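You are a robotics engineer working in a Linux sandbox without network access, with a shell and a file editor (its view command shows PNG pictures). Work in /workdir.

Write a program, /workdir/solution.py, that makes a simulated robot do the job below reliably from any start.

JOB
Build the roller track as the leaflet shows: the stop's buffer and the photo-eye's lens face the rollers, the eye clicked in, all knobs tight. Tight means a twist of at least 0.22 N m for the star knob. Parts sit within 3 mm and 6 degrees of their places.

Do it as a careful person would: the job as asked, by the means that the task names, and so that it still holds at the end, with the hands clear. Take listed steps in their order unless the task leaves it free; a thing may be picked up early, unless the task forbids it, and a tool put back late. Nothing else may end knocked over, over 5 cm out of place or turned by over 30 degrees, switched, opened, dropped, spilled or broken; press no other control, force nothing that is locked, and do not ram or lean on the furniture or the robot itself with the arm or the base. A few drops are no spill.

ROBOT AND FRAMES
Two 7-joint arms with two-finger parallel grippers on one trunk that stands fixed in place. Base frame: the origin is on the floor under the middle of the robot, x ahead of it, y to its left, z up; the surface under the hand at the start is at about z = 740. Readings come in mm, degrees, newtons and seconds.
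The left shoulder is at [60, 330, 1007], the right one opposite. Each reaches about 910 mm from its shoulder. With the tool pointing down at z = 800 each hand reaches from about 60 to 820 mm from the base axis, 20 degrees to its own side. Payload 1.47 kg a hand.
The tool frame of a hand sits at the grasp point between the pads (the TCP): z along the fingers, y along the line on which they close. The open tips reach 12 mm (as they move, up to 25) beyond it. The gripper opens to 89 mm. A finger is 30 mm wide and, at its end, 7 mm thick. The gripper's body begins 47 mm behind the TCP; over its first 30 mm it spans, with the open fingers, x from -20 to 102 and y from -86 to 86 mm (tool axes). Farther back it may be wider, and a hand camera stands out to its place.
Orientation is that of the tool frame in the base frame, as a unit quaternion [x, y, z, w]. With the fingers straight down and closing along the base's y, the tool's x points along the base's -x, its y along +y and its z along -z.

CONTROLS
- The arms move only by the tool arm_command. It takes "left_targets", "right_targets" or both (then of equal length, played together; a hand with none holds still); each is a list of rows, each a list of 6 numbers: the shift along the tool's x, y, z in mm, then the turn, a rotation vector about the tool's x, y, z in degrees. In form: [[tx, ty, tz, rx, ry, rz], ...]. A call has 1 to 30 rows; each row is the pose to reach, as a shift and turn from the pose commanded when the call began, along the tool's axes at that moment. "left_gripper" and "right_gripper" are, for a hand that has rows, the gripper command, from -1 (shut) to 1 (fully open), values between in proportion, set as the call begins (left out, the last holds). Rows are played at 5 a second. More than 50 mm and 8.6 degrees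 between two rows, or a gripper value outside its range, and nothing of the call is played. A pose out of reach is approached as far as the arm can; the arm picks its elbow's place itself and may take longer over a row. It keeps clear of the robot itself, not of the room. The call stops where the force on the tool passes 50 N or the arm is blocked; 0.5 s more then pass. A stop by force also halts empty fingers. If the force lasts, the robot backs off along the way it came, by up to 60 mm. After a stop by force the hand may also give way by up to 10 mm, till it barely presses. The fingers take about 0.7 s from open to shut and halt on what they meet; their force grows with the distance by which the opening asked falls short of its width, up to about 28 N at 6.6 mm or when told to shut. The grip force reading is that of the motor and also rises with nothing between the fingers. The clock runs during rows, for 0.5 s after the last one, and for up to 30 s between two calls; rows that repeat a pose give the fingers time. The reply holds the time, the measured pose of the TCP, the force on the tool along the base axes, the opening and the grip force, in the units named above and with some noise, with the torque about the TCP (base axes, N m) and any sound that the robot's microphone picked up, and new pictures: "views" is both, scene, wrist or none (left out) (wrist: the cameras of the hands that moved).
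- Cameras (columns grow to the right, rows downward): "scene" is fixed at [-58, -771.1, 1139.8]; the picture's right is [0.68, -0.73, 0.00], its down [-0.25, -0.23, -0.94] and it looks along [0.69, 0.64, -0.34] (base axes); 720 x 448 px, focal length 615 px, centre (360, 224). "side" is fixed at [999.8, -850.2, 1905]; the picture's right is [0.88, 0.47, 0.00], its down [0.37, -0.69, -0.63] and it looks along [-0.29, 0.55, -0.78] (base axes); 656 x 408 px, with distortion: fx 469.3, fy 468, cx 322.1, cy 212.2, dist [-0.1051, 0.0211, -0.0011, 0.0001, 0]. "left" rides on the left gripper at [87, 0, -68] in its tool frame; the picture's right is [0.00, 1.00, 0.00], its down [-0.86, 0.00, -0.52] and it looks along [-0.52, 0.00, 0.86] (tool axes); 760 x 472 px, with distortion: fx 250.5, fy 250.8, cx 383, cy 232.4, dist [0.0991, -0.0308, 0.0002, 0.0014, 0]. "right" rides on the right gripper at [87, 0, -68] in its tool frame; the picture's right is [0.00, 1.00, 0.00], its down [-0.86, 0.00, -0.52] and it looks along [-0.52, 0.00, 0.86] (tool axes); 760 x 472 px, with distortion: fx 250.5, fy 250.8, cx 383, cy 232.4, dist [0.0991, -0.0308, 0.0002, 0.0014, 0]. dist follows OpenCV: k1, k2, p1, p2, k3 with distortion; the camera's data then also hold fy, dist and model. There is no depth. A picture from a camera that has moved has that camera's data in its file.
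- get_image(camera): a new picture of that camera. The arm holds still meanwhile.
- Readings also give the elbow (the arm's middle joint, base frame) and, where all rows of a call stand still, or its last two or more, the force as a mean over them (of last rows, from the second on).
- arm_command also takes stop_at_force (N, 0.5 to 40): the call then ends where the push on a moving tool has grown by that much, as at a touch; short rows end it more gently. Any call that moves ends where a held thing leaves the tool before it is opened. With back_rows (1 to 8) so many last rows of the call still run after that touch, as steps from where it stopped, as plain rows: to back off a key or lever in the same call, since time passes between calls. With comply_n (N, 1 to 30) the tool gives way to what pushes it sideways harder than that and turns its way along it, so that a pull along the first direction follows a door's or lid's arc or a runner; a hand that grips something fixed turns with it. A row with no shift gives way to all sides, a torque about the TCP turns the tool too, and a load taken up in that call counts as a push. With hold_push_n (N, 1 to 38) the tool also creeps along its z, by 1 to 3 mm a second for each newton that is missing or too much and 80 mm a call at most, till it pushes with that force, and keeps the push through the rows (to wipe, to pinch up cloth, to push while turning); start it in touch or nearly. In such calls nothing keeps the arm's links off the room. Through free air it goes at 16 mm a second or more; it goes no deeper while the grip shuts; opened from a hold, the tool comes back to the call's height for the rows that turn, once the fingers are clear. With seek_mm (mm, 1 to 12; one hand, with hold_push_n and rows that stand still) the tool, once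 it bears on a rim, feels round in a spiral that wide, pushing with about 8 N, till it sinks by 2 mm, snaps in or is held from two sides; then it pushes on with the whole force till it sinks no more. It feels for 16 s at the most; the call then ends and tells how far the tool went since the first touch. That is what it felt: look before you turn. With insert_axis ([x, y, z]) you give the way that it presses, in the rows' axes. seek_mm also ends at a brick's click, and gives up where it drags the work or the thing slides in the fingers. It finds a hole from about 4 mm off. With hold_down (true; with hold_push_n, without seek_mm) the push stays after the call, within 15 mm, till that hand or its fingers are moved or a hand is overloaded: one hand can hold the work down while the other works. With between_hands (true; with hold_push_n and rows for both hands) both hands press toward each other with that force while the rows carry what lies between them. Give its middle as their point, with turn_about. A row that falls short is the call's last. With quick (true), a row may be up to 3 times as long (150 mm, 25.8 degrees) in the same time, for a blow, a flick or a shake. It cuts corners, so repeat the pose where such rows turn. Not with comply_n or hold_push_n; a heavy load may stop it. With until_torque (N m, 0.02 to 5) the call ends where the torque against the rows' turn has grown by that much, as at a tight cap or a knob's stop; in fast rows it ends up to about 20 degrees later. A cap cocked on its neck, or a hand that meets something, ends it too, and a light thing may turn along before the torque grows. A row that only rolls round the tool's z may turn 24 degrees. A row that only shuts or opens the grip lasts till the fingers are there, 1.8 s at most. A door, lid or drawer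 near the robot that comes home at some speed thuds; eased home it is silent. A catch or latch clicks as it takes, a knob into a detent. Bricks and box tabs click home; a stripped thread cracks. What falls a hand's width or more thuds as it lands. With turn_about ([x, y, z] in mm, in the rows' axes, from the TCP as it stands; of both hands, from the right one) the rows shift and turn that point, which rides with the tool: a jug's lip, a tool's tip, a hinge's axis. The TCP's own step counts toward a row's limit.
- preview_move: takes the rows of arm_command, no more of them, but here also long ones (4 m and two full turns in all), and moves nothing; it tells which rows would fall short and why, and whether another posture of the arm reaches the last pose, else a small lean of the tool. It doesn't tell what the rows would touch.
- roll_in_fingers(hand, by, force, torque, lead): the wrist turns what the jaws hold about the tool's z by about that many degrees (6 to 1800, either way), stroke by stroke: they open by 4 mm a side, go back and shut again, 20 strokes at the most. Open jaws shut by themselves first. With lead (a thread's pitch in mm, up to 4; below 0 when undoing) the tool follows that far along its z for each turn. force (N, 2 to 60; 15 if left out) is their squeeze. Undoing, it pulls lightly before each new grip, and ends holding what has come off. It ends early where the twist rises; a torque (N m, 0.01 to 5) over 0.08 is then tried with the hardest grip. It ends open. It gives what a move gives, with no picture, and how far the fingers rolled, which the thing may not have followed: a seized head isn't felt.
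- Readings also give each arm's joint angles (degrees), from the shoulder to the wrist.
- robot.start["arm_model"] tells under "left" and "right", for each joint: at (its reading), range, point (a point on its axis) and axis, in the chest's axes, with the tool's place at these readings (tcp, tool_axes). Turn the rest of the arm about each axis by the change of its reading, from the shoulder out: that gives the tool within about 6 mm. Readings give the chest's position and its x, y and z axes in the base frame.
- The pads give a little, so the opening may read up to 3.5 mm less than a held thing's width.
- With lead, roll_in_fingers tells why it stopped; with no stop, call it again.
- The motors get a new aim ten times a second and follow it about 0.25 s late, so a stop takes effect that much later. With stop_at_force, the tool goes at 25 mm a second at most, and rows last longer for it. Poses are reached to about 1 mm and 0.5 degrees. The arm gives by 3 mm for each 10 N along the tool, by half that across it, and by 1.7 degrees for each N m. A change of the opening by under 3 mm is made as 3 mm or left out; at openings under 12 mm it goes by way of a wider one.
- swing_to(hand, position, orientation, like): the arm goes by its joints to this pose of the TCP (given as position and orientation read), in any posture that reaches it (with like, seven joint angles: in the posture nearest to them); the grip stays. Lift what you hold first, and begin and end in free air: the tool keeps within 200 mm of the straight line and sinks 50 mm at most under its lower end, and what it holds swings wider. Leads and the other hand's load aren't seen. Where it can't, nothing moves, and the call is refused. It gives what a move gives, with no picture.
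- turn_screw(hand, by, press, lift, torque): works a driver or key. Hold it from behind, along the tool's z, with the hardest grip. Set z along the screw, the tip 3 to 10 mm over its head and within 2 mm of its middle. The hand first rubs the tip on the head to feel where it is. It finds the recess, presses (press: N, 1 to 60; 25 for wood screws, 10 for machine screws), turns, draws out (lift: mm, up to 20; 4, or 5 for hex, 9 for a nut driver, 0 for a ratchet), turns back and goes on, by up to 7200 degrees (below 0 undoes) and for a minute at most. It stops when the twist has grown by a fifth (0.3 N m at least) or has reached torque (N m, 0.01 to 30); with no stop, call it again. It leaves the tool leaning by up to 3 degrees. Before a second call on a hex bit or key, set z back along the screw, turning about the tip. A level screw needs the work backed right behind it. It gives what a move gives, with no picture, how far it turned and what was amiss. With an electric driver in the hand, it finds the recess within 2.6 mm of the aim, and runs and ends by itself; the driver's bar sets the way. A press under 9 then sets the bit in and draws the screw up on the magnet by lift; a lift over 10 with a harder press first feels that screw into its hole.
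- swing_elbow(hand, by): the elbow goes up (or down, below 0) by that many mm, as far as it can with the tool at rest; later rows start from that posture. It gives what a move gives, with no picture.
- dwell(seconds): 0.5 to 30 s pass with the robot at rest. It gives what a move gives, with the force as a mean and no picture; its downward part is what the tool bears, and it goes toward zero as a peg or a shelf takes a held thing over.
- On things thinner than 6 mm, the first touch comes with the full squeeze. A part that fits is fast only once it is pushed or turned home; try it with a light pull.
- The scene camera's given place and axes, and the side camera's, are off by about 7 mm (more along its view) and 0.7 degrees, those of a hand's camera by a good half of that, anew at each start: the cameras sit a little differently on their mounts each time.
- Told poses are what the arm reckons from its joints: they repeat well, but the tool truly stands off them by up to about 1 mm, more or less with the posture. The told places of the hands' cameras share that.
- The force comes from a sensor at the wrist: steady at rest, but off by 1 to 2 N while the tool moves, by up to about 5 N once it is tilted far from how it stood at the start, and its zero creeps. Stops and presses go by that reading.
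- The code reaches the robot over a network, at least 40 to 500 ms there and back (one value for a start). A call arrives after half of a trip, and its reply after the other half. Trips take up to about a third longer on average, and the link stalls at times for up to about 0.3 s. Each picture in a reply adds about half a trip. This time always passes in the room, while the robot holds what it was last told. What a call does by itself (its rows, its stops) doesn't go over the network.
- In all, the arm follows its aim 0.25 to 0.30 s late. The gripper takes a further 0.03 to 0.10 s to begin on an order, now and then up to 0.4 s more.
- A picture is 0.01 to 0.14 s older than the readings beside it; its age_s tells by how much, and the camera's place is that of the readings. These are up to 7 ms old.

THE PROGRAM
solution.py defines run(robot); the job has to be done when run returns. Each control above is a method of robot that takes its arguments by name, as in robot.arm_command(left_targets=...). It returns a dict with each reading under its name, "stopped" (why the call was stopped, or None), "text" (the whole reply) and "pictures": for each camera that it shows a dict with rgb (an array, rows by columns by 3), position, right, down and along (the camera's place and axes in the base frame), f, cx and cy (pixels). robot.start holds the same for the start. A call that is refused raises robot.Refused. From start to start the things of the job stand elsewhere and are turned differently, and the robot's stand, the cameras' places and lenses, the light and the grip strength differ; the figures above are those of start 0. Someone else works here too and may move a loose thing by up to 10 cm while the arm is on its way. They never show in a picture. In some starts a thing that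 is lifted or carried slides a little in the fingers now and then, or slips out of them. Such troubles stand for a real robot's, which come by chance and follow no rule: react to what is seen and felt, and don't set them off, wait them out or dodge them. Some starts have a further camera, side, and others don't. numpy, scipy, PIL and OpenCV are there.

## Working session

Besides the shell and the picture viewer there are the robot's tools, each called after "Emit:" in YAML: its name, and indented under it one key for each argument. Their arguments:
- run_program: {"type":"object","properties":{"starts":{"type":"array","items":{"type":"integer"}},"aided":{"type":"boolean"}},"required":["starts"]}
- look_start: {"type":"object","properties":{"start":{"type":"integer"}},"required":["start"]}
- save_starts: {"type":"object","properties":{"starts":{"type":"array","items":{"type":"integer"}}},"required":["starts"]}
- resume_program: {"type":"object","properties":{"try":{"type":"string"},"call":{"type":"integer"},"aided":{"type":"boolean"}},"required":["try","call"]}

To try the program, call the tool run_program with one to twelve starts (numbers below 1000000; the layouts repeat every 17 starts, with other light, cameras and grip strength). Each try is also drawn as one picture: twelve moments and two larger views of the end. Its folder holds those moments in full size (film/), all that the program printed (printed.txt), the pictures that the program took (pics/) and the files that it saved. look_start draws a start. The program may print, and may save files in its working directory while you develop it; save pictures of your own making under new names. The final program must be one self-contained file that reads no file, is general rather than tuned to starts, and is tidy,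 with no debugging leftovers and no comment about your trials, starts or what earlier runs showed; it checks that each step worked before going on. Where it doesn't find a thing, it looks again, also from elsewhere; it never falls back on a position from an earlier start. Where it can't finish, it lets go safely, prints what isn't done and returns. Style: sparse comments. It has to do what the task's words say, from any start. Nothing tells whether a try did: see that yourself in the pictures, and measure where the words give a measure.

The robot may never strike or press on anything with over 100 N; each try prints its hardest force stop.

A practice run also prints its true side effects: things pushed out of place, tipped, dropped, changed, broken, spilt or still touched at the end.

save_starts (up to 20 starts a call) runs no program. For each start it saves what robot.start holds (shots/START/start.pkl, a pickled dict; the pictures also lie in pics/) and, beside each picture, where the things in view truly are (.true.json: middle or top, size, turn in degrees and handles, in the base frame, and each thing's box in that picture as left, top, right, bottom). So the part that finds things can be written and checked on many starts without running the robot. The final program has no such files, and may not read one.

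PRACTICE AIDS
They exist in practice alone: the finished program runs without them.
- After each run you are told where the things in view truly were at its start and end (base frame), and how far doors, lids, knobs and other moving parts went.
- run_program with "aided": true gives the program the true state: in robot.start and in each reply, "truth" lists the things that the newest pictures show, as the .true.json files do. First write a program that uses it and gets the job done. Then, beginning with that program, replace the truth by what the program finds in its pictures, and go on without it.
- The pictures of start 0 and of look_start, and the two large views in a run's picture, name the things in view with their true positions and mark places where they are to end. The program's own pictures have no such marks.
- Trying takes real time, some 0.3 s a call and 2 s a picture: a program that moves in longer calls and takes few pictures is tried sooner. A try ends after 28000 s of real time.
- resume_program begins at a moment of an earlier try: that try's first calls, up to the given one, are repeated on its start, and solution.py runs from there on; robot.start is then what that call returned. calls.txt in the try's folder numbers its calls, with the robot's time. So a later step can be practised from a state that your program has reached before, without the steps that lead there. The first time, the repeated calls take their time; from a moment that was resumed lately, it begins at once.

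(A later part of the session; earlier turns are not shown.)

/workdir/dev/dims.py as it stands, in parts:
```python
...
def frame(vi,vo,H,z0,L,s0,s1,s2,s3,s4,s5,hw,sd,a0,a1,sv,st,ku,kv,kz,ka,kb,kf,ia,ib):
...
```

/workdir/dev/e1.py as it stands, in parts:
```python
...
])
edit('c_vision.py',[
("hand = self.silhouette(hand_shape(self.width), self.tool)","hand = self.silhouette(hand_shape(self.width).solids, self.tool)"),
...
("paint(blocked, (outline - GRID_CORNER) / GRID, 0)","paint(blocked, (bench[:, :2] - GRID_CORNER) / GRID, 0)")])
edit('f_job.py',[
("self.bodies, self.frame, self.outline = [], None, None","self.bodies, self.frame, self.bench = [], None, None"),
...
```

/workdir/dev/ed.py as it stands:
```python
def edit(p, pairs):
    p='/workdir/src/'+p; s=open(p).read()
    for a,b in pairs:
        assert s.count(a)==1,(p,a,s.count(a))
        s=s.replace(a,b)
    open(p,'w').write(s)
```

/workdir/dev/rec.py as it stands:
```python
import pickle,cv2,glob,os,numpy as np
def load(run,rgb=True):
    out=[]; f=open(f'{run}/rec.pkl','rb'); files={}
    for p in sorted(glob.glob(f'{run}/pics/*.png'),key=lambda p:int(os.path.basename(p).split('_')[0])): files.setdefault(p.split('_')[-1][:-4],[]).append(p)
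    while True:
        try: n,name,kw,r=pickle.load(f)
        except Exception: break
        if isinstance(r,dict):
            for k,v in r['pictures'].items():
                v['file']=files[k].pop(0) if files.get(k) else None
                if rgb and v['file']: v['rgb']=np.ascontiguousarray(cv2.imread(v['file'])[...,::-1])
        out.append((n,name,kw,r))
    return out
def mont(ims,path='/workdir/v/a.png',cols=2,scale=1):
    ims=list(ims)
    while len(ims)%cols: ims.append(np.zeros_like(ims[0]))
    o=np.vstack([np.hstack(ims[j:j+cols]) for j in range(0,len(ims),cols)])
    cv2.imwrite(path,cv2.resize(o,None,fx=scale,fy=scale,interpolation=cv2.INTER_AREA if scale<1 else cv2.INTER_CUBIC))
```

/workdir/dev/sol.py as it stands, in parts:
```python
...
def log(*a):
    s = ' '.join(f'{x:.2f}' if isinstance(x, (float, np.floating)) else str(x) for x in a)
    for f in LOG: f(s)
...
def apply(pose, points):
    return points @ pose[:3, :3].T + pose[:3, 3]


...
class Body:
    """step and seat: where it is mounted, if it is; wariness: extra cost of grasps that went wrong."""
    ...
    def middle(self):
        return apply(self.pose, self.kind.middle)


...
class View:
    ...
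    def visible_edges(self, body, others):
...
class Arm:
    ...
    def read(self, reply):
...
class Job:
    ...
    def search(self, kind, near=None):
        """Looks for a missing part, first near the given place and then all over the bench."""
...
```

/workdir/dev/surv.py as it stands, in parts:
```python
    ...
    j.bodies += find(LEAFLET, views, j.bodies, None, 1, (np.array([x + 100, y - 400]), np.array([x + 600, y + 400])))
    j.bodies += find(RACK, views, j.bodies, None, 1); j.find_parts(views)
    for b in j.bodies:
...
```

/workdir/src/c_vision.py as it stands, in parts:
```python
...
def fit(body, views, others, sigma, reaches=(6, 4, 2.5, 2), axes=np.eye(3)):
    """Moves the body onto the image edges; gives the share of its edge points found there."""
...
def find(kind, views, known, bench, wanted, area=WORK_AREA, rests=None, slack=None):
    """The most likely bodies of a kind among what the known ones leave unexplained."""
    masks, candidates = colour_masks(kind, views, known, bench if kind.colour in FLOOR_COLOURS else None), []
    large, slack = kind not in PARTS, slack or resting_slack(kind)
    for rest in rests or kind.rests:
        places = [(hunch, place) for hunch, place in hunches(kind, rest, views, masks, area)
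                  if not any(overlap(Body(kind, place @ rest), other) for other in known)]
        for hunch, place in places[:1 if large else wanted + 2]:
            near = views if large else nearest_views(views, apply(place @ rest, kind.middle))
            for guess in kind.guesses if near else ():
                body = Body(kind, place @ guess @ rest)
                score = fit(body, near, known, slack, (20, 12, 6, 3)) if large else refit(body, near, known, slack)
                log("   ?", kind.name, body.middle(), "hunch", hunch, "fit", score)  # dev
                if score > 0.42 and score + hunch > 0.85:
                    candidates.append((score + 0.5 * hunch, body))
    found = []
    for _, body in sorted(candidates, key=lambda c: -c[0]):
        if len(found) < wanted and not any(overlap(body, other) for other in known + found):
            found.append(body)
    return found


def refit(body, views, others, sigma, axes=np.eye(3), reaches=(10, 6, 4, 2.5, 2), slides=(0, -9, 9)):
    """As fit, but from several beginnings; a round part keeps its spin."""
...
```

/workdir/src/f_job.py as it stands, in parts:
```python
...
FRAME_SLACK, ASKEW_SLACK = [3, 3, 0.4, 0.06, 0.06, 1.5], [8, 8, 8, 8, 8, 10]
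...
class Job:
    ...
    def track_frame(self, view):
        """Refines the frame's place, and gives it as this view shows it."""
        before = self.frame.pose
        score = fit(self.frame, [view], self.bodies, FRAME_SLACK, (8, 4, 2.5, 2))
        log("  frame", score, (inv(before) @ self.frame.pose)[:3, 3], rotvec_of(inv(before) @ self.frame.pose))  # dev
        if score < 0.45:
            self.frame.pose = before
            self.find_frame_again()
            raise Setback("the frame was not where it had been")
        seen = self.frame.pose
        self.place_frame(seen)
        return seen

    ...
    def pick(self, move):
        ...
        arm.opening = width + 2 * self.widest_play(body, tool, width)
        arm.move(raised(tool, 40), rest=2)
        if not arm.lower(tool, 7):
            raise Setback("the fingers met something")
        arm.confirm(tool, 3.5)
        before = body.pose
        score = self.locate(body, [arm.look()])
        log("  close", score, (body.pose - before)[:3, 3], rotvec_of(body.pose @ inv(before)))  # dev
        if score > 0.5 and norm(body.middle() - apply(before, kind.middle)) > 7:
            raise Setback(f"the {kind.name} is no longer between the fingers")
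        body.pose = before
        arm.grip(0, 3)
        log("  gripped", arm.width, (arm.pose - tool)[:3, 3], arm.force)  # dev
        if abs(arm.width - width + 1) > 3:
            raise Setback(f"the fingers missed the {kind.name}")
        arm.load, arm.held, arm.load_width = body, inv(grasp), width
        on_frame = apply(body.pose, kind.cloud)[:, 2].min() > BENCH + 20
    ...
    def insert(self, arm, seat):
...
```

```bash
cd /workdir/dev && python3 - <<'EOF'
from ed import edit
edit('c_vision.py',[("""            for guess in kind.guesses if near else ():
                body = Body(kind, place @ guess @ rest)
                score = fit(body, near, known, slack, (20, 12, 6, 3)) if large else refit(body, near, known, slack)
                log("   ?", kind.name, body.middle(), "hunch", hunch, "fit", score)  # dev
                if score > 0.42 and score + hunch > 0.85:
                    candidates.append((score + 0.5 * hunch, body))
""","""            if near:
                bodies = [Body(kind, place @ guess @ rest) for guess in kind.guesses]
                scores = [fit(body, near, known, slack, (20, 12, 6, 3)) if large else refit(body, near, known, slack)
                          for body in bodies]
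                log("   ?", kind.name, bodies[np.argmax(scores)].middle(), "hunch", hunch, "fit", max(scores))  # dev
                if max(scores) > max(0.42, 0.85 - hunch):
                    candidates.append((max(scores) + 0.5 * hunch, bodies[np.argmax(scores)]))
""")])
EOF
python3 build.py dev; sed -i 's/j.find_parts(views)$/j.find_parts(views); j.find_parts(views)/' surv.py; (python3 surv.py 013_start106 013_start108 013_start109  > s1.txt 2>&1 & python3 surv.py  012_start81 012_start83 012_start84 > s2.txt 2>&1; wait); cut -c1-160 s1.txt s2.txt | grep -v bench; cat simplan.py simrest.py inh2.py
```

```text
013_start106 4 24 views 39s frame 0.79 missing [] ['star knob 135 sc 0.62', 'star knob 223 sc 0.57'] [' end stop [ 0.   -4.06] [-0.  0. -0.]', ' photo-eye [ 1.5
013_start108 6 16 views 34s frame 0.78 missing [] ['star knob 224 sc 0.70', 'star knob 216 sc 0.70'] [' end stop [ 0.   -2.55] [-0.  0.  0.]', ' photo-eye [ 0. 
013_start109 7 16 views 32s frame 0.83 missing [] ['star knob 212 sc 0.82', 'star knob 109 sc 0.74'] [' end stop [ 0.   -2.88] [ 0. -0. -0.]', ' photo-eye [ 1.0
012_start81 13 16 views 35s frame 0.78 missing [] ['star knob 256 sc 0.63', 'star knob 179 sc 0.61'] [' end stop [ 0.   -4.08] [ 0. -0.  0.]', ' photo-eye [ 0. 
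012_start83 15 16 views 35s frame 0.82 missing [] ['star knob 201 sc 0.77', 'star knob 114 sc 0.73'] [' end stop [ 0.   -4.26] [ 0. -0. -0.]', ' photo-eye [ 0.4
012_start84 16 24 views 44s frame 0.81 missing [] ['star knob 87 sc 0.80', 'star knob 167 sc 0.74'] [' end stop [6.14 0.  ] [ 0. -0. -0.]', ' photo-eye [ 0.    
from surv import *
KN={k.name:k for k in (FRAME,RACK,LEAFLET)+PARTS}
def job_of(name):
    R=load('/workdir/runs/'+name,False)
    class Rb: start=R[0][3]
    j=Job(Rb); bs,j.bench=pickle.load(open(f'surv/{name}.pkl','rb')); j.bodies=[Body(KN[n],P) for n,P in bs]; j.frame=j.bodies[0]
    return j
def sim(j,kind,seat):
    txt=f' | {kind.name[:4]}'
    for it in range(6):
        if not j.loose(kind): return txt+' none'
        m=j.choose_move(kind,j.frame.pose@seat); tip=False
        if not np.isfinite(m.cost) and kind.brink is not None:
            b=j.loose(kind)[0]; m=plan_move(j.arms,b,free_places(j.arms,kind,[kind.brink],j.relief(),j.bench),j.relief(b)); tip=True; txt+=' tip'
        if not np.isfinite(m.cost): return txt+' NOPLAN'
        G=kind.grasps[m.grasp]
        l0=norm(lean_and_yaw(m.body.pose@m.source@G)[0]); l1=norm(lean_and_yaw(m.target@G)[0])
        txt+=f' {m.arm.name[0]}{m.cost-7:.0f}/{l0:.0f}>{l1:.0f}'+('' if m.final and not tip else f'@{m.target[0,3]:.0f},{m.target[1,3]:.0f},z{m.target[2,2]:.1f}')
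        m.body.pose=m.target
        if tip: m.body.pose=shift(m.body.middle()[:2],0)@turn(Z*bearing(m.target[:,0]))@kind.rests[kind is KNOB]
        elif m.final: m.body.seat=seat; return txt
    return txt+' LOOP'
if __name__=='__main__':
  for name in sys.argv[1:]:
    j=job_of(name); t0=time.time()
    txt=''.join(sim(j,k,s) for k,s in STEPS)
    print(name[-2:],int(name[-2:])%17,round(time.time()-t0),txt,flush=True)
from simplan import *
rng=np.random.default_rng(1)
for name in sys.argv[1:]:
    for kind,ri in ((STOP,1),(STOP,2),(KNOB,2),(EYE,2)):
        j=job_of(name); t0=time.time()
        for i,(k,s) in enumerate(STEPS):
            if k is kind: break
            if j.loose(k): b=j.loose(k)[0]; b.seat=s; b.pose=j.frame.pose@s
        b=j.loose(kind)[0]
        for o in j.loose(kind)[1:]: j.bodies.remove(o)
        yaw=bearing(b.pose[:,1 if kind is STOP else 0])-90*(kind is STOP) if kind.length.any() else rng.uniform(0,360)
        b.pose=shift(b.middle()[:2],0)@turn(Z*yaw)@kind.rests[ri]
        print(name[-2:],ri,sim(j,kind,s),round(time.time()-t0),flush=True)
from at import *
import sys,time,re
tot={}
for run in sys.argv[1:]:
    S=[(n,s) for n,t,s in states('/workdir/runs/'+run) if t=='look' and any(a['load'] is not None for a in s['arms'])]
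    txt=open('/workdir/runs/'+run+'/log.txt').read()
    end=int((re.findall(r'\[(\d+) \d+\] SETBACK the star knob does',txt)+[9999])[0])
    print(run)
    for n,s in S:
        if n>end: break
        (j,a,v),=job_at(run,[n]); b=a.load; nom=b.pose; t=time.time()
        sc=fit_in_hand(b,v,apply(a.pose,Z*(tip_length(a.load_width)-6)))
        cl=a.pose[:3,1]; lv=unit(np.cross(cl,Z)); ax=np.c_[lv,cl,np.cross(lv,cl)]
        d=(b.middle()-apply(nom,b.kind.middle))@ax; r=rotvec_of(b.pose@inv(nom))@ax
        old=re.findall(r'\[%d \d+\]   load ([01].*)'%n,txt); left=re.findall(r'\[%d \d+\]   lowered .* left (\S+)'%(n+2),txt)
        tot.setdefault(b.kind.name,[]).append(np.r_[sc,d,r[1],time.time()-t])
        if norm(d)>2 or abs(r[1])>2.5 or sc<.55: print('  ',n,b.kind.name,'%.2f'%sc,d,'%.1f'%r[1],'| old',old,left)
for k,v in tot.items(): v=np.array(v); print(k,len(v),'median',np.median(v,0),'spread',np.percentile(v,84,0)/2-np.percentile(v,16,0)/2,'min',v[:,0].min().round(2))
```

Emit:
run_program:
  starts: [119,121,122,124,129,132,133,134]

```text
start 119: the program ran to its end; ended at 1027 s after 530 calls; force stops 0; side effects: none; picture: runs/014_start119/film.png
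truly, at the start (base frame, mm): track frame middle [562.0, 77.0, 802.0], turned -91.0 degrees; steel roller middle [599.0, 388.0, 770.0], turned 8.0 degrees; rubber roller middle [799.0, 453.0, 759.0], turned -150.0 degrees; steel roller middle [480.0, 372.0, 770.0], turned 8.0 degrees; steel roller middle [658.0, 396.0, 770.0], turned 8.0 degrees; steel roller middle [539.0, 380.0, 770.0], turned 8.0 degrees; end stop middle [340.0, -146.0, 773.0], turned 178.0 degrees; guide rail middle [570.0, -495.0, 749.0], turned -3.0 degrees; spacer middle [508.0, -150.0, 756.0], turned -97.0 degrees; spacer middle [396.0, -112.0, 756.0], turned -71.0 degrees; guide rail middle [617.0, -232.0, 749.0], turned 180.0 degrees; spacer middle [589.0, -436.0, 756.0], turned 98.0 degrees; spacer middle [655.0, -326.0, 756.0], turned 77.0 degrees; photo-eye middle [689.0, -164.0, 750.0], turned -47.0 degrees; star knob middle [561.0, -134.0, 755.0], turned 72.0 degrees; star knob middle [597.0, -304.0, 755.0], turned 97.0 degrees
truly, at the end (base frame, mm): track frame middle [562.0, 77.0, 802.0], turned -91.0 degrees; steel roller middle [539.0, 37.0, 793.0], turned 90.0 degrees; rubber roller middle [539.0, 157.0, 793.0], turned -90.0 degrees; steel roller middle [539.0, 98.0, 793.0], turned 89.0 degrees; steel roller middle [539.0, -23.0, 793.0], turned 89.0 degrees; steel roller middle [541.0, 217.0, 793.0], turned 89.0 degrees; end stop middle [537.0, -72.0, 799.0], turned -91.0 degrees; guide rail middle [450.0, 99.0, 843.0], turned 89.0 degrees; spacer middle [448.0, 8.0, 818.0], turned -38.0 degrees; spacer middle [630.0, 187.0, 818.0], turned -72.0 degrees; guide rail middle [628.0, 96.0, 843.0], turned -90.0 degrees; spacer middle [450.0, 188.0, 818.0], turned 157.0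 degrees; spacer middle [628.0, 6.0, 818.0], turned 105.0 degrees; photo-eye middle [665.0, -42.0, 813.0], turned -91.0 degrees; star knob middle [630.0, 186.0, 867.0], turned 109.0 degrees; star knob middle [448.0, 8.0, 867.0], turned 122.0 degrees

start 121: the program ran to its end; ended at 1100 s after 567 calls; force stops 0; side effects: none; picture: runs/014_start121/film.png
truly, at the start (base frame, mm): track frame middle [509.0, -55.0, 802.0], turned -87.0 degrees; steel roller middle [591.0, 313.0, 770.0], turned -4.0 degrees; rubber roller middle [807.0, 249.0, 762.0], turned -93.0 degrees; steel roller middle [397.0, 323.0, 759.0], turned 179.0 degrees; steel roller middle [651.0, 309.0, 770.0], turned -4.0 degrees; steel roller middle [531.0, 316.0, 770.0], turned -4.0 degrees; end stop middle [341.0, 22.0, 773.0], turned 178.0 degrees; guide rail middle [506.0, -288.0, 749.0], turned 1.0 degrees; spacer middle [742.0, -524.0, 756.0], turned 49.0 degrees; spacer middle [338.0, -219.0, 756.0], turned 75.0 degrees; guide rail middle [502.0, -356.0, 749.0], turned 4.0 degrees; spacer middle [719.0, -371.0, 756.0], turned 160.0 degrees; spacer middle [642.0, -486.0, 756.0], turned -7.0 degrees; photo-eye middle [665.0, -570.0, 750.0], turned 83.0 degrees; star knob middle [428.0, -467.0, 755.0], turned 14.0 degrees; star knob middle [791.0, -361.0, 755.0], turned 166.0 degrees
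truly, at the end (base frame, mm): track frame middle [509.0, -55.0, 802.0], turned -87.0 degrees; steel roller middle [484.0, -36.0, 793.0], turned -87.0 degrees; rubber roller middle [481.0, 24.0, 793.0], turned -87.0 degrees; steel roller middle [491.0, -155.0, 793.0], turned -87.0 degrees; steel roller middle [488.0, -96.0, 793.0], turned -87.0 degrees; steel roller middle [478.0, 84.0, 793.0], turned -87.0 degrees; end stop middle [493.0, -205.0, 799.0], turned -87.0 degrees; guide rail middle [575.0, -30.0, 843.0], turned 93.0 degrees; spacer middle [579.0, -121.0, 818.0], turned 68.0 degrees; spacer middle [400.0, -130.0, 818.0], turned 93.0 degrees; guide rail middle [395.0, -41.0, 843.0], turned 93.0 degrees; spacer middle [390.0, 49.0, 818.0], turned 165.0 degrees; spacer middle [569.0, 60.0, 818.0], turned 12.0 degrees; photo-eye middle [619.0, -167.0, 813.0], turned -87.0 degrees; star knob middle [579.0, -121.0, 867.0], turned 25.0 degrees; star knob middle [399.0, -131.0, 867.0], turned 176.0 degrees

start 122: the program ran to its end; ended at 1400 s after 673 calls; force stops 0; side effects: none; picture: runs/014_start122/film.png
truly, at the start (base frame, mm): track frame middle [694.0, 10.0, 802.0], turned -91.0 degrees; steel roller middle [625.0, 325.0, 770.0], turned 0.0 degrees; rubber roller middle [814.0, 358.0, 759.0], turned 172.0 degrees; steel roller middle [505.0, 325.0, 770.0], turned 0.0 degrees; steel roller middle [685.0, 325.0, 770.0], turned 0.0 degrees; steel roller middle [565.0, 325.0, 770.0], turned 0.0 degrees; end stop middle [536.0, 77.0, 773.0], turned 0.0 degrees; guide rail middle [624.0, -239.0, 749.0], turned 1.0 degrees; spacer middle [518.0, -73.0, 756.0], turned 108.0 degrees; spacer middle [817.0, -229.0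, 756.0], turned 24.0 degrees; guide rail middle [696.0, -316.0, 749.0], turned 2.0 degrees; spacer middle [634.0, -477.0, 756.0], turned -115.0 degrees; spacer middle [519.0, -461.0, 756.0], turned 41.0 degrees; photo-eye middle [501.0, -339.0, 750.0], turned 66.0 degrees; star knob middle [440.0, -119.0, 755.0], turned 43.0 degrees; star knob middle [811.0, -425.0, 755.0], turned -21.0 degrees
truly, at the end (base frame, mm): track frame middle [694.0, 10.0, 802.0], turned -91.0 degrees; steel roller middle [670.0, -29.0, 793.0], turned 89.0 degrees; rubber roller middle [672.0, 91.0, 793.0], turned 89.0 degrees; steel roller middle [674.0, 150.0, 793.0], turned 89.0 degrees; steel roller middle [669.0, -90.0, 793.0], turned 89.0 degrees; steel roller middle [672.0, 30.0, 793.0], turned 89.0 degrees; end stop middle [668.0, -139.0, 799.0], turned -91.0 degrees; guide rail middle [582.0, 33.0, 843.0], turned 89.0 degrees; spacer middle [763.0, 119.0, 818.0], turned 137.0 degrees; spacer middle [760.0, -61.0, 818.0], turned 9.0 degrees; guide rail middle [761.0, 29.0, 843.0], turned 89.0 degrees; spacer middle [583.0, 122.0, 818.0], turned -102.0 degrees; spacer middle [579.0, -58.0, 818.0], turned 70.0 degrees; photo-eye middle [796.0, -110.0, 813.0], turned -91.0 degrees; star knob middle [763.0, 119.0, 867.0], turned 45.0 degrees; star knob middle [579.0, -58.0, 867.0], turned -15.0 degrees
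6 the photo-eye has slid too far in the fingers

start 124: the program ran to its end; ended at 1109 s after 572 calls; force stops 0; side effects: none; picture: runs/014_start124/film.png
truly, at the start (base frame, mm): track frame middle [592.0, 84.0, 802.0], turned -92.0 degrees; steel roller middle [644.0, 388.0, 770.0], turned 6.0 degrees; rubber roller middle [763.0, 400.0, 770.0], turned 6.0 degrees; steel roller middle [524.0, 376.0, 770.0], turned 6.0 degrees; steel roller middle [703.0, 394.0, 770.0], turned 6.0 degrees; steel roller middle [584.0, 382.0, 770.0], turned 6.0 degrees; end stop middle [413.0, 47.0, 773.0], turned 5.0 degrees; guide rail middle [533.0, -202.0, 749.0], turned 177.0 degrees; spacer middle [449.0, -256.0, 756.0], turned -109.0 degrees; spacer middle [719.0, -201.0, 756.0], turned -116.0 degrees; guide rail middle [615.0, -264.0, 749.0], turned 0.0 degrees; spacer middle [463.0, -407.0, 756.0], turned 140.0 degrees; spacer middle [699.0, -127.0, 756.0], turned 97.0 degrees; photo-eye middle [751.0, -388.0, 750.0], turned -74.0 degrees; star knob middle [531.0, -318.0, 755.0], turned -153.0 degrees; star knob middle [500.0, -144.0, 755.0], turned 15.0 degrees
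truly, at the end (base frame, mm): track frame middle [591.0, 84.0, 802.0], turned -92.0 degrees; steel roller middle [569.0, 105.0, 793.0], turned -92.0 degrees; rubber roller middle [571.0, 165.0, 793.0], turned -92.0 degrees; steel roller middle [565.0, -15.0, 793.0], turned 88.0 degrees; steel roller middle [574.0, 224.0, 793.0], turned 88.0 degrees; steel roller middle [567.0, 45.0, 793.0], turned -92.0 degrees; end stop middle [563.0, -64.0, 799.0], turned -92.0 degrees; guide rail middle [659.0, 101.0, 843.0], turned 88.0 degrees; spacer middle [476.0, 19.0, 818.0], turned -96.0 degrees; spacer middle [662.0, 192.0, 818.0], turned -104.0 degrees; guide rail middle [479.0, 109.0, 843.0], turned 88.0 degrees; spacer middle [656.0, 12.0, 818.0], turned 168.0 degrees; spacer middle [482.0, 198.0, 818.0], turned 66.0 degrees; photo-eye middle [692.0, -37.0, 813.0], turned -91.0 degrees; star knob middle [476.0, 18.0, 867.0], turned -138.0 degrees; star knob middle [662.0, 192.0, 867.0], turned 34.0 degrees
14 the star knob was not where it had been

start 129: the program ran to its end; ended at 1308 s after 582 calls; force stops 0; side effects: none; picture: runs/014_start129/film.png
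truly, at the start (base frame, mm): track frame middle [547.0, -73.0, 802.0], turned -95.0 degrees; steel roller middle [417.0, 227.0, 759.0], turned -3.0 degrees; rubber roller middle [727.0, 280.0, 770.0], turned -8.0 degrees; steel roller middle [489.0, 314.0, 770.0], turned -8.0 degrees; steel roller middle [667.0, 288.0, 770.0], turned -8.0 degrees; steel roller middle [548.0, 306.0, 770.0], turned -8.0 degrees; end stop middle [379.0, -50.0, 773.0], turned 0.0 degrees; guide rail middle [499.0, -284.0, 749.0], turned 1.0 degrees; spacer middle [339.0, -129.0, 756.0], turned 111.0 degrees; spacer middle [472.0, -571.0, 756.0], turned 128.0 degrees; guide rail middle [513.0, -346.0, 749.0], turned 3.0 degrees; spacer middle [775.0, -387.0, 756.0], turned 91.0 degrees; spacer middle [401.0, -590.0, 756.0], turned -135.0 degrees; photo-eye middle [492.0, -465.0, 750.0], turned -66.0 degrees; star knob middle [628.0, -560.0, 755.0], turned -110.0 degrees; star knob middle [605.0, -450.0, 755.0], turned 108.0 degrees
truly, at the end (base frame, mm): track frame middle [546.0, -73.0, 802.0], turned -95.0 degrees; steel roller middle [535.0, 68.0, 793.0], turned -95.0 degrees; rubber roller middle [530.0, 8.0, 793.0], turned -95.0 degrees; steel roller middle [524.0, -51.0, 793.0], turned -95.0 degrees; steel roller middle [513.0, -170.0, 793.0], turned -95.0 degrees; steel roller middle [520.0, -111.0, 793.0], turned -95.0 degrees; end stop middle [510.0, -220.0, 799.0], turned -95.0 degrees; guide rail middle [435.0, -42.0, 843.0], turned 85.0 degrees; spacer middle [623.0, 30.0, 818.0], turned 121.0 degrees; spacer middle [606.0, -149.0, 818.0], turned 154.0 degrees; guide rail middle [614.0, -59.0, 843.0], turned 85.0 degrees; spacer middle [443.0, 47.0, 818.0], turned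 116.0 degrees; spacer middle [426.0, -132.0, 818.0], turned -95.0 degrees; photo-eye middle [639.0, -200.0, 813.0], turned -95.0 degrees; star knob middle [443.0, 47.0, 867.0], turned -81.0 degrees; star knob middle [606.0, -149.0, 867.0], turned 128.0 degrees

start 132: the program ran to its end; ended at 1280 s after 606 calls; force stops 0; side effects: none; picture: runs/014_start132/film.png
truly, at the start (base frame, mm): track frame middle [640.0, 131.0, 802.0], turned -91.0 degrees; steel roller middle [561.0, 455.0, 770.0], turned -4.0 degrees; rubber roller middle [761.0, 381.0, 762.0], turned 76.0 degrees; steel roller middle [442.0, 463.0, 770.0], turned -4.0 degrees; steel roller middle [621.0, 451.0, 770.0], turned -4.0 degrees; steel roller middle [809.0, 487.0, 759.0], turned 150.0 degrees; end stop middle [427.0, 142.0, 773.0], turned 3.0 degrees; guide rail middle [631.0, -87.0, 749.0], turned 3.0 degrees; spacer middle [678.0, -250.0, 756.0], turned -77.0 degrees; spacer middle [608.0, -385.0, 756.0], turned -96.0 degrees; guide rail middle [569.0, -174.0, 749.0], turned -15.0 degrees; spacer middle [405.0, -228.0, 756.0], turned 124.0 degrees; spacer middle [780.0, -190.0, 756.0], turned -61.0 degrees; photo-eye middle [686.0, -441.0, 750.0], turned 46.0 degrees; star knob middle [430.0, -49.0, 755.0], turned 74.0 degrees; star knob middle [735.0, -262.0, 755.0], turned 166.0 degrees
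truly, at the end (base frame, mm): track frame middle [640.0, 131.0, 802.0], turned -91.0 degrees; steel roller middle [617.0, 152.0, 793.0], turned -91.0 degrees; rubber roller middle [617.0, 212.0, 793.0], turned 89.0 degrees; steel roller middle [615.0, 32.0, 793.0], turned -91.0 degrees; steel roller middle [620.0, 271.0, 793.0], turned -91.0 degrees; steel roller middle [616.0, 92.0, 793.0], turned 89.0 degrees; end stop middle [613.0, -18.0, 799.0], turned -91.0 degrees; guide rail middle [527.0, 154.0, 843.0], turned 89.0 degrees; spacer middle [529.0, 243.0, 818.0], turned -78.0 degrees; spacer middle [526.0, 63.0, 818.0], turned -82.0 degrees; guide rail middle [707.0, 150.0, 843.0], turned -91.0 degrees; spacer middle [709.0, 240.0, 818.0], turned 153.0 degrees; spacer middle [706.0, 60.0, 818.0], turned -77.0 degrees; photo-eye middle [742.0, 11.0, 813.0], turned -91.0 degrees; star knob middle [709.0, 240.0, 867.0], turned 97.0 degrees; star knob middle [705.0, 60.0, 867.0], turned 173.0 degrees
5 the guide rail is no longer between the fingers
11 the guide rail was not where it had been

start 133: the program ran to its end; ended at 1240 s after 607 calls; force stops 0; side effects: none; picture: runs/014_start133/film.png
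truly, at the start (base frame, mm): track frame middle [664.0, 112.0, 802.0], turned -85.0 degrees; steel roller middle [650.0, 471.0, 770.0], turned 22.0 degrees; rubber roller middle [761.0, 516.0, 770.0], turned 22.0 degrees; steel roller middle [538.0, 425.0, 770.0], turned 22.0 degrees; steel roller middle [705.0, 493.0, 770.0], turned 22.0 degrees; steel roller middle [594.0, 448.0, 770.0], turned 22.0 degrees; end stop middle [469.0, 96.0, 773.0], turned 2.0 degrees; guide rail middle [689.0, -123.0, 749.0], turned 5.0 degrees; spacer middle [473.0, -77.0, 756.0], turned 69.0 degrees; spacer middle [469.0, -380.0, 756.0], turned -30.0 degrees; guide rail middle [660.0, -198.0, 749.0], turned -2.0 degrees; spacer middle [607.0, -245.0, 756.0], turned -174.0 degrees; spacer middle [899.0, -346.0, 756.0], turned 18.0 degrees; photo-eye middle [905.0, -188.0, 750.0], turned 147.0 degrees; star knob middle [457.0, -239.0, 755.0], turned -172.0 degrees; star knob middle [602.0, -378.0, 755.0], turned -15.0 degrees
truly, at the end (base frame, mm): track frame middle [664.0, 112.0, 802.0], turned -85.0 degrees; steel roller middle [638.0, 129.0, 793.0], turned 95.0 degrees; rubber roller middle [633.0, 189.0, 793.0], turned 95.0 degrees; steel roller middle [650.0, 10.0, 793.0], turned 95.0 degrees; steel roller middle [628.0, 249.0, 793.0], turned 95.0 degrees; steel roller middle [644.0, 69.0, 793.0], turned 95.0 degrees; end stop middle [654.0, -39.0, 799.0], turned -85.0 degrees; guide rail middle [550.0, 121.0, 843.0], turned 95.0 degrees; spacer middle [719.0, 228.0, 818.0], turned 111.0 degrees; spacer middle [558.0, 31.0, 818.0], turned -9.0 degrees; guide rail middle [728.0, 138.0, 843.0], turned -85.0 degrees; spacer middle [541.0, 211.0, 818.0], turned 175.0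 degrees; spacer middle [737.0, 48.0, 818.0], turned 23.0 degrees; photo-eye middle [779.0, 4.0, 813.0], turned -85.0 degrees; star knob middle [720.0, 228.0, 867.0], turned -143.0 degrees; star knob middle [540.0, 211.0, 867.0], turned 18.0 degrees
14 the hand did not get there

start 134: the program ran to its end; ended at 1152 s after 583 calls; force stops 0; side effects: none; picture: runs/014_start134/film.png
truly, at the start (base frame, mm): track frame middle [615.0, 120.0, 802.0], turned -82.0 degrees; steel roller middle [651.0, 436.0, 770.0], turned 0.0 degrees; rubber roller middle [860.0, 420.0, 762.0], turned -74.0 degrees; steel roller middle [531.0, 435.0, 770.0], turned 0.0 degrees; steel roller middle [711.0, 436.0, 770.0], turned 0.0 degrees; steel roller middle [591.0, 435.0, 770.0], turned 0.0 degrees; end stop middle [412.0, 150.0, 773.0], turned 6.0 degrees; guide rail middle [592.0, -150.0, 749.0], turned -1.0 degrees; spacer middle [772.0, -173.0, 756.0], turned 170.0 degrees; spacer middle [594.0, -92.0, 756.0], turned -97.0 degrees; guide rail middle [564.0, -196.0, 749.0], turned 1.0 degrees; spacer middle [769.0, -281.0, 756.0], turned 115.0 degrees; spacer middle [514.0, -309.0, 756.0], turned 168.0 degrees; photo-eye middle [738.0, -334.0, 750.0], turned -102.0 degrees; star knob middle [638.0, -413.0, 755.0], turned -116.0 degrees; star knob middle [598.0, -288.0, 755.0], turned 52.0 degrees
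truly, at the end (base frame, mm): track frame middle [614.0, 119.0, 802.0], turned -82.0 degrees; steel roller middle [589.0, 136.0, 793.0], turned -82.0 degrees; rubber roller middle [580.0, 196.0, 793.0], turned -82.0 degrees; steel roller middle [606.0, 17.0, 793.0], turned -82.0 degrees; steel roller middle [597.0, 77.0, 793.0], turned -82.0 degrees; steel roller middle [571.0, 254.0, 793.0], turned -82.0 degrees; end stop middle [612.0, -31.0, 799.0], turned -82.0 degrees; guide rail middle [677.0, 148.0, 843.0], turned -82.0 degrees; spacer middle [691.0, 59.0, 818.0], turned 178.0 degrees; spacer middle [665.0, 238.0, 818.0], turned -44.0 degrees; guide rail middle [500.0, 124.0, 843.0], turned 98.0 degrees; spacer middle [487.0, 212.0, 818.0], turned 137.0 degrees; spacer middle [512.0, 34.0, 818.0], turned 160.0 degrees; photo-eye middle [735.0, 18.0, 813.0], turned -82.0 degrees; star knob middle [664.0, 238.0, 867.0], turned -104.0 degrees; star knob middle [690.0, 60.0, 867.0], turned 67.0 degrees
13 the frame was not where it had been
```

```bash
cd /workdir && cat > dev/summ.py <<'EOF'
import sys,re,glob
for d in sorted(glob.glob('/workdir/runs/'+sys.argv[1]+'*')):
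    L=open(d+'/log.txt').read().split('\n')
    tw=[]; last=None
    for l in L:
        m=re.search(r'twist (\S+)',l)
        if m: last=m[1]
        m=re.search(r'turned (\S+) (\S+) .* True$',l)
        if m: tw.append(f'{last}@{m[2]}')
    cl=[float(m[1]) for l in L for m in [re.search(r'  close (\S+)',l)] if m]
    print(d[-12:],'knobs',tw,'close min %.2f'%min(cl),'lowered',sum('lowered' in l for l in L),'heard',[l.split('text')[1][-40:] for l in L if 'heard' in l],L[-2].split(']')[1])
    for l in L:
        if 'SETBACK' in l or 'Traceback' in l or 'frame again' in l or 'refused' in l or 'flipped' in l: print('    ',l[:140])
EOF
python3 dev/summ.py 014
```

```text
014_start119 knobs ['0.48@111.62', '0.33@111.60', '0.33@111.62', '0.31@111.62'] close min 0.36 lowered 17 heard [' heard: snap']  end cpu 62.39 rss 272
014_start121 knobs ['0.34@111.61', '0.31@111.62', '0.49@111.62', '0.44@111.62'] close min 0.62 lowered 21 heard [' heard: snap']  end cpu 59.13 rss 274
014_start122 knobs ['0.55@111.70', '0.36@111.94', '0.36@111.61', '0.31@111.62'] close min 0.49 lowered 23 heard [' heard: snap']  end cpu 61.46 rss 274
     [159 359] SETBACK the photo-eye has slid too far in the fingers
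014_start124 knobs ['0.45@111.61', '0.40@111.63', '0.42@111.61', '0.52@111.62'] close min 0.46 lowered 23 heard [' heard: snap']  end cpu 64.51 rss 276
     [375 732] SETBACK the star knob was not where it had been
014_start129 knobs ['0.45@111.63', '0.38@111.62', '0.37@111.61', '0.33@111.61'] close min 0.55 lowered 24 heard [' heard: snap']  end cpu 63.59 rss 274
     [164 414]   elbow flipped right [-25. -52.  95. 155. -59.   8. 139.]
014_start132 knobs ['0.42@111.61', '0.32@111.61', '0.37@111.62', '0.50@111.61'] close min 0.51 lowered 22 heard [' heard: snap']  end cpu 68.05 rss 274
     [121 285] SETBACK the guide rail is no longer between the fingers
     [272 605] SETBACK the guide rail was not where it had been
     [537 1135]   elbow flipped left [ 119.   -6. -128.  119.   -6.   58.   -2.]
014_start133 knobs ['0.32@111.62', '0.33@111.79', '0.34@111.62', '0.48@111.61'] close min 0.52 lowered 18 heard [' heard: snap']  end cpu 62.13 rss 272
     [417 861] SETBACK the hand did not get there
014_start134 knobs ['0.48@111.61', '0.31@111.59', '0.32@111.62', '0.34@111.61'] close min 0.29 lowered 20 heard [' heard: snap']  end cpu 66.26 rss 274
     [154 336]   elbow flipped left [ 109.   -7. -144.  148.   19.   15.  -54.]
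     [170 361]   elbow flipped left [ 140.  -54. -157.   58.  -10.   57.  -32.]
     [301 609] frame again 0.72 [ 0.49 -1.22 -0.03] [ 0.01 -0.   -0.03]
     [301 609] SETBACK the frame was not where it had been
     [319 642]   elbow flipped left [ 56. -11. -81. 158.  33.  13. -87.]
```

```bash
cd /workdir && dev/lg 014_start122 145 185; echo; dev/lg 014_start132 112 135; dev/lg 014_start132 266 280; echo; dev/lg 014_start133 408 425 "   ? \|have"; echo; dev/lg 014_start134 288 310 "   ? \|have"
```

```text
[145 332] put down [ 0.92 0.43 -0.41] [-0.1 -0.6 0.9]
[147 335] move photo-eye [118. 126.8 50.5] right cost 10.76 from [460.85 165.42 763. ] to [ 795.38 -110.25 790.5 ] lean 15.00
[149 340] support photo-eye [ 0.78 0. -0.12 -1.2 ] [ 0. 0. -0.]
[149 340] seen photo-eye 0.92 [-0.39 0.23 0. ] [-0. 0.01 -0.1 ]
[152 345] close 0.90 [-0.15 -0.23 0. ] [0. 0.01 0.18]
[153 347] gripped 20.00 [-0.37 0.35 0.28] [-0.15 -0.11 0.65]
[157 356] load 0.62 [-0.82 0.01 0.05] [-0.01 -0.45 0.01]
[157 356] support photo-eye [ 0.97 0. -0.47 -1.81] [-0. -0. 0.]
[159 359] load 0.81 [ -0.61 0.24 -11.86] [ 0.1 11.28 -0.06]
[159 359] support photo-eye [ 0.48 0.12 0. -2.28] [ 0. 0. -0.]
[159 359] SETBACK the photo-eye has slid too far in the fingers
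[163 367] load 0.66 [-1.75 0.05 -9.27] [ 0. -31.77 0. ]
[163 367] support photo-eye [ 0. 0. -0.93 -0.95] [180. -0. 0.]
[165 374] put down [ 0.1 -0.25 -12.75] [-0.1 -0.1 0.5]
[167 376] move photo-eye [118. 126.8 50.5] right cost 12.15 from [ 460.07 -330.18 763. ] to [ 794.96 -109.83 790.5 ] lean 22.00
[169 378] support photo-eye [ 0.76 0. 0. -1.07] [-0. 0. 0.]
[169 378] seen photo-eye 0.98 [4.08 0.08 0. ] [ 0. 0.01 -0.26]
[172 384] close 0.89 [-0.33 -0.09 0. ] [-0. 0. -0.32]
[173 385] gripped 20.00 [-0.3 0.79 0.06] [ 0.02 -0.16 0.86]
[176 391] load 0.60 [ 0.1 -0. -0.28] [-0.01 -0.26 0.01]
[176 391] support photo-eye [ 0.98 0. -0.45 -1.54] [-0. 0. 0.]
[178 394] load 0.66 [-0.14 0. -0.15] [ 0.01 0.01 -0.01]
[178 394] support photo-eye [ 0.98 0. -0.42 -1.59] [0. 0. 0.]
[180 398] lowered (0, 0, 0) left 0.43 of 10 [-0.45 1.15 0.43] [0.8 0. 1.7] [0.05 0.03 0.05]
[181 400] pushed 10 -0.20 [-2.12 -1.21 10.82] False
[182 402] pushed 14 -0.30 [-4.73 -1.43 14.99] False
[183 404] pushed 18 -0.60 [-4.98 -1.98 18.26] False
[184 405] text heard: snap
[184 405] pushed 22 -1.70 [-8.86 -3.31 21.26] True

[112 268] lowered (0, 0, 0) left 0.53 of 24 [-0.06 0.94 0.53] [ 0.5 -0.4 -1.7] [ 0. -0.24 0. ]
[115 272] verify steel roller 0.79 [ 0.84 -0.19 0.39] [ 0.22 -0. -0.18]
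[115 272] aside guide rail [np.float64(1.0823199248345101), np.float64(inf)] 16.18 [ 685. -120. 749.]
[118 280] seen guide rail 0.81 [0.16 0.28 0.07] [-0. 0.02 0.01]
[121 285] close 0.82 [9. 0.43 0.08] [ 0. -0.01 -0.04]
[121 285] SETBACK the guide rail is no longer between the fingers
[129 299] inspected guide rail [630.35 -86.08 749.22] [-8.76 -0.41 0.07]
[129 299] inspected guide rail [ 568.74 -173.64 749.15] [-0.45 -0.23 0.07]
[129 299] aside guide rail [np.float64(1.0823225577063174), np.float64(inf)] 20.09 [ 775. -360. 749.]
[131 304] seen guide rail 0.87 [-0.44 -0.45 0.04] [-0. 0.01 -0.01]
[134 309] close 0.82 [-0.14 -0.05 0.06] [ 0. -0.01 0.04]
[135 311] gripped 26.00 [-0.25 -0.02 0.08] [-0.04 -0.14 0.57]
[268 593] verify spacer 0.94 [ 0.83 -0.44 0.13] [-0.21 0.14 -0. ]
[268 593] move guide rail [-20. 90. 103.] left cost 9.30 from [ 568.74 -173.64 749.15] to [706.06 149.82 843. ] lean 8.00
[272 605] rival guide rail 0.34 0.90 [-71.14 19.4 -0.05]
[272 605] seen guide rail 0.90 [-79.89 18.65 -0.05] [ 0.02 0.06 -0.37]
[272 605] SETBACK the guide rail was not where it had been
[274 609] move guide rail [-20. 90. 103.] left cost 8.22 from [ 488.83 -155. 749.1 ] to [706.06 149.82 843. ] lean 0.00
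[276 611] seen guide rail 0.86 [-0.17 -0.29 0.04] [0. 0.01 0.02]
[279 616] close 0.81 [-0.25 -0.03 0.09] [0.01 0.02 0.03]
[280 618] gripped 26.00 [-0.27 -0.01 0.51] [ 0.15 0.04 -0.09]

[410 843] turned 139.85 115.80 37.60 [2. 3.7 2.2] [ 0.1 0.22 -0.04] False
[415 855] turned 139.28 115.31 37.60 [0.4 6.5 1.9] [ 0.12 0.1 -0.01] False
[417 861] SETBACK the hand did not get there
[419 863] strokes left [ 0. 30. -0.] -130 144
[419 863] route left [730.74 42.25 925.42] inward 0 height 800 gap 4.40 1
[421 865] frame 0.85 [-0.09 0.16 0.05] [-0. 0. 0.]

[288 582] seen star knob 0.70 [-0.35 -0.83 0.01] [-0. 0. -0.]
[291 587] rival star knob 0.61 0.61 [ 0. 0.01 -0.02]
[291 587] close 0.61 [-0.09 0.47 0.01] [-0. -0. 0.]
[292 589] gripped 37.60 [-0.42 -0.16 0.09] [-0.33 -1.15 0.35]
[293 590] route right [658.55 228.85 934.28] inward 0 height 875 gap 1.99 24
[295 597] load 0.75 [ 0.49 0.29 -0.15] [0.05 0.12 0.04]
[295 597] frame 0.00 [0. 0. 0.] [0. 0. 0.]
[295 597] route right [531.99 56.4 990. ] inward 0 height 800 gap 8.37 18
[297 602] route right [531.99 56.4 990. ] inward 0 height 800 gap 71.90 7
[299 606] route right [531.99 56.4 990. ] inward 0 height 800 gap 72.39 7
[301 609] frame again 0.72 [ 0.49 -1.22 -0.03] [ 0.01 -0. -0.03]
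[301 609] SETBACK the frame was not where it had been
[303 612] route right [403.75 204.21 837.46] inward 0 height 875 gap 9.74 10
[305 616] load 0.51 [-0.08 -0.18 0.1 ] [0.03 0.16 0.02]
[307 621] stop right stopped in row 14 (right hand): the force on the tool changed by as much as was asked; the commanded pose now [403.6 204.4 777.5] [-1.2 0.1 -0.6]
[307 621] put down [-0.28 -0.04 0.12] [-1.2 0.1 -0.6]
[309 623] move star knob [-110. 90. 119.2] left cost 9.01 from [413.41 209.57 753.75] to [664.37 237.38 859.2 ] lean 22.00
[309 623] route right [ 370. -400. 1000.] inward 0 height 800 gap 11.45 17
```

```bash
cd /workdir && python3 - <<'EOF'
import sys; sys.path.insert(0,'dev')
from ed import edit
edit('f_job.py',[
("apply(before, kind.middle)) > 7:","apply(before, kind.middle)) > 12:"),
('''        before = self.frame.pose
        score = fit(self.frame, [view], self.bodies, FRAME_SLACK, (8, 4, 2.5, 2))
''','''        before = self.frame.pose
        if len(view.visible_edges(self.frame, self.bodies)[0]) < 40:
            return before
        score = fit(self.frame, [view], self.bodies, FRAME_SLACK, (8, 4, 2.5, 2))
'''),
])
EOF
ls runs/014_start134 runs/014_start134/pics | head -20; ls dev/*.png v 2>/dev/null | head; python3 - <<'EOF'
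import sys; sys.path.insert(0,'/workdir/dev')
from rec import *
R=load('/workdir/runs/014_start133',False)
for n,name,kw,r in R[412:420]:
    print(n,name,r['text'][:300].replace('\n',' | ') if isinstance(r,dict) else r, r['left_joint angles'])
EOF
```

```text
runs/014_start134:
calls.txt
film
film.png
log.txt
pics
printed.txt
rec.pkl
solution.py
state.pkl

runs/014_start134/pics:
000_left.json
000_left.png
000_right.json
000_right.png
000_scene.json
000_scene.png
000_side.json
000_side.png
v:
a.png
b.png
l1.png
l2.png
m0.png
m1.png
m2.png
412 arm_command time: 848.6 | left_position: [729.2, 40.1, 889.8] | left_orientation: [0.889, 0.377, 0.241, -0.1] | left_force: [0.2, 0.3, -0.2] | left_wrist_torque: [-0.05, 0.01, -0.03] | left_gripper_width: 47.5 | left_grip_force: 0.1 | left_joint angles: [32.5, 55.0, -1.4, 52.8, -30.7, 68.2, 88.3] | left_elbow: [288.9, 186.0, 1 [32.5, 55.0, -1.4, 52.8, -30.7, 68.2, 88.3]
413 arm_command time: 849.8 | left_position: [729.0, 40.9, 890.1] | left_orientation: [0.888, 0.378, 0.24, -0.102] | left_force: [-2.6, 2.3, 0.4] | left_mean force: [-2.11, 1.84, 0.4] | left_wrist_torque: [-0.08, -0.06, -0.03] | left_gripper_width: 37.6 | left_grip_force: 23.0 | left_joint angles: [32.5, 55.1, -1.5, 52.4, -30.7, 6 [32.5, 55.1, -1.5, 52.4, -30.7, 68.6, 88.3]
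414 arm_command time: 850.7 | left_position: [729.0, 40.9, 890.1] | left_orientation: [0.888, 0.378, 0.24, -0.102] | left_force: [-3.1, 2.5, 1.6] | left_wrist_torque: [-0.07, -0.04, -0.03] | left_gripper_width: 37.6 | left_grip_force: 22.8 | left_joint angles: [32.6, 55.2, -1.5, 52.4, -30.7, 68.7, 88.3] | left_elbow: [288.9, 186.1 [32.6, 55.2, -1.5, 52.4, -30.7, 68.7, 88.3]
415 arm_command time: 854.9 | left_position: [736.8, 58.8, 890.1] | left_orientation: [-0.664, 0.704, -0.176, -0.183] | left_force: [0.4, 6.5, 1.9] | left_wrist_torque: [0.12, 0.1, -0.01] | left_gripper_width: 37.6 | left_grip_force: 22.9 | left_joint angles: [-9.2, 67.3, 56.2, 49.9, -23.2, 69.3, -69.7] | left_elbow: [345.0, 331.9 [-9.2, 67.3, 56.2, 49.9, -23.2, 69.3, -69.7]
416 arm_command time: 856.3 | left_position: [736.8, 58.8, 889.9] | left_orientation: [-0.664, 0.704, -0.176, -0.183] | left_force: [0.0, 0.1, 0.0] | left_mean force: [0.26, 0.06, 0.11] | left_wrist_torque: [-0.02, 0.0, -0.04] | left_gripper_width: 47.3 | left_grip_force: 0.1 | left_joint angles: [-9.2, 67.3, 56.1, 50.0, -23.1, 69 [-9.2, 67.3, 56.1, 50.0, -23.1, 69.3, -69.7]
417 arm_command time: 860.8 | left_position: [728.5, 37.0, 888.9] | left_orientation: [0.892, 0.371, 0.238, -0.098] | left_force: [-0.2, 0.2, -0.1] | left_wrist_torque: [-0.05, -0.03, -0.05] | left_gripper_width: 47.3 | left_grip_force: 0.2 | left_joint angles: [33.3, 55.0, -2.8, 52.9, -28.9, 67.6, 87.1] | left_elbow: [287.1, 184. [33.3, 55.0, -2.8, 52.9, -28.9, 67.6, 87.1]
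418 arm_command time: 861.8 | left_position: [728.5, 37.1, 888.8] | left_orientation: [0.893, 0.37, 0.238, -0.098] | left_force: [-0.1, 0.3, 0.0] | left_mean force: [-0.11, 0.28, -0.11] | left_wrist_torque: [-0.06, -0.01, -0.05] | left_gripper_width: 47.3 | left_grip_force: 0.1 | left_joint angles: [33.3, 54.9, -2.8, 52.9, -29.0,  [33.3, 54.9, -2.8, 52.9, -29.0, 67.6, 87.0]
419 arm_command time: 863.2 | left_position: [728.4, 37.1, 938.6] | left_orientation: [0.893, 0.37, 0.237, -0.098] | left_force: [0.0, 0.2, -0.6] | left_wrist_torque: [-0.01, -0.01, -0.03] | left_gripper_width: 47.3 | left_grip_force: 0.0 | left_joint angles: [33.5, 54.2, -2.8, 46.6, -27.7, 74.0, 83.5] | left_elbow: [284.9, 183.8, [33.5, 54.2, -2.8, 46.6, -27.7, 74.0, 83.5]
```

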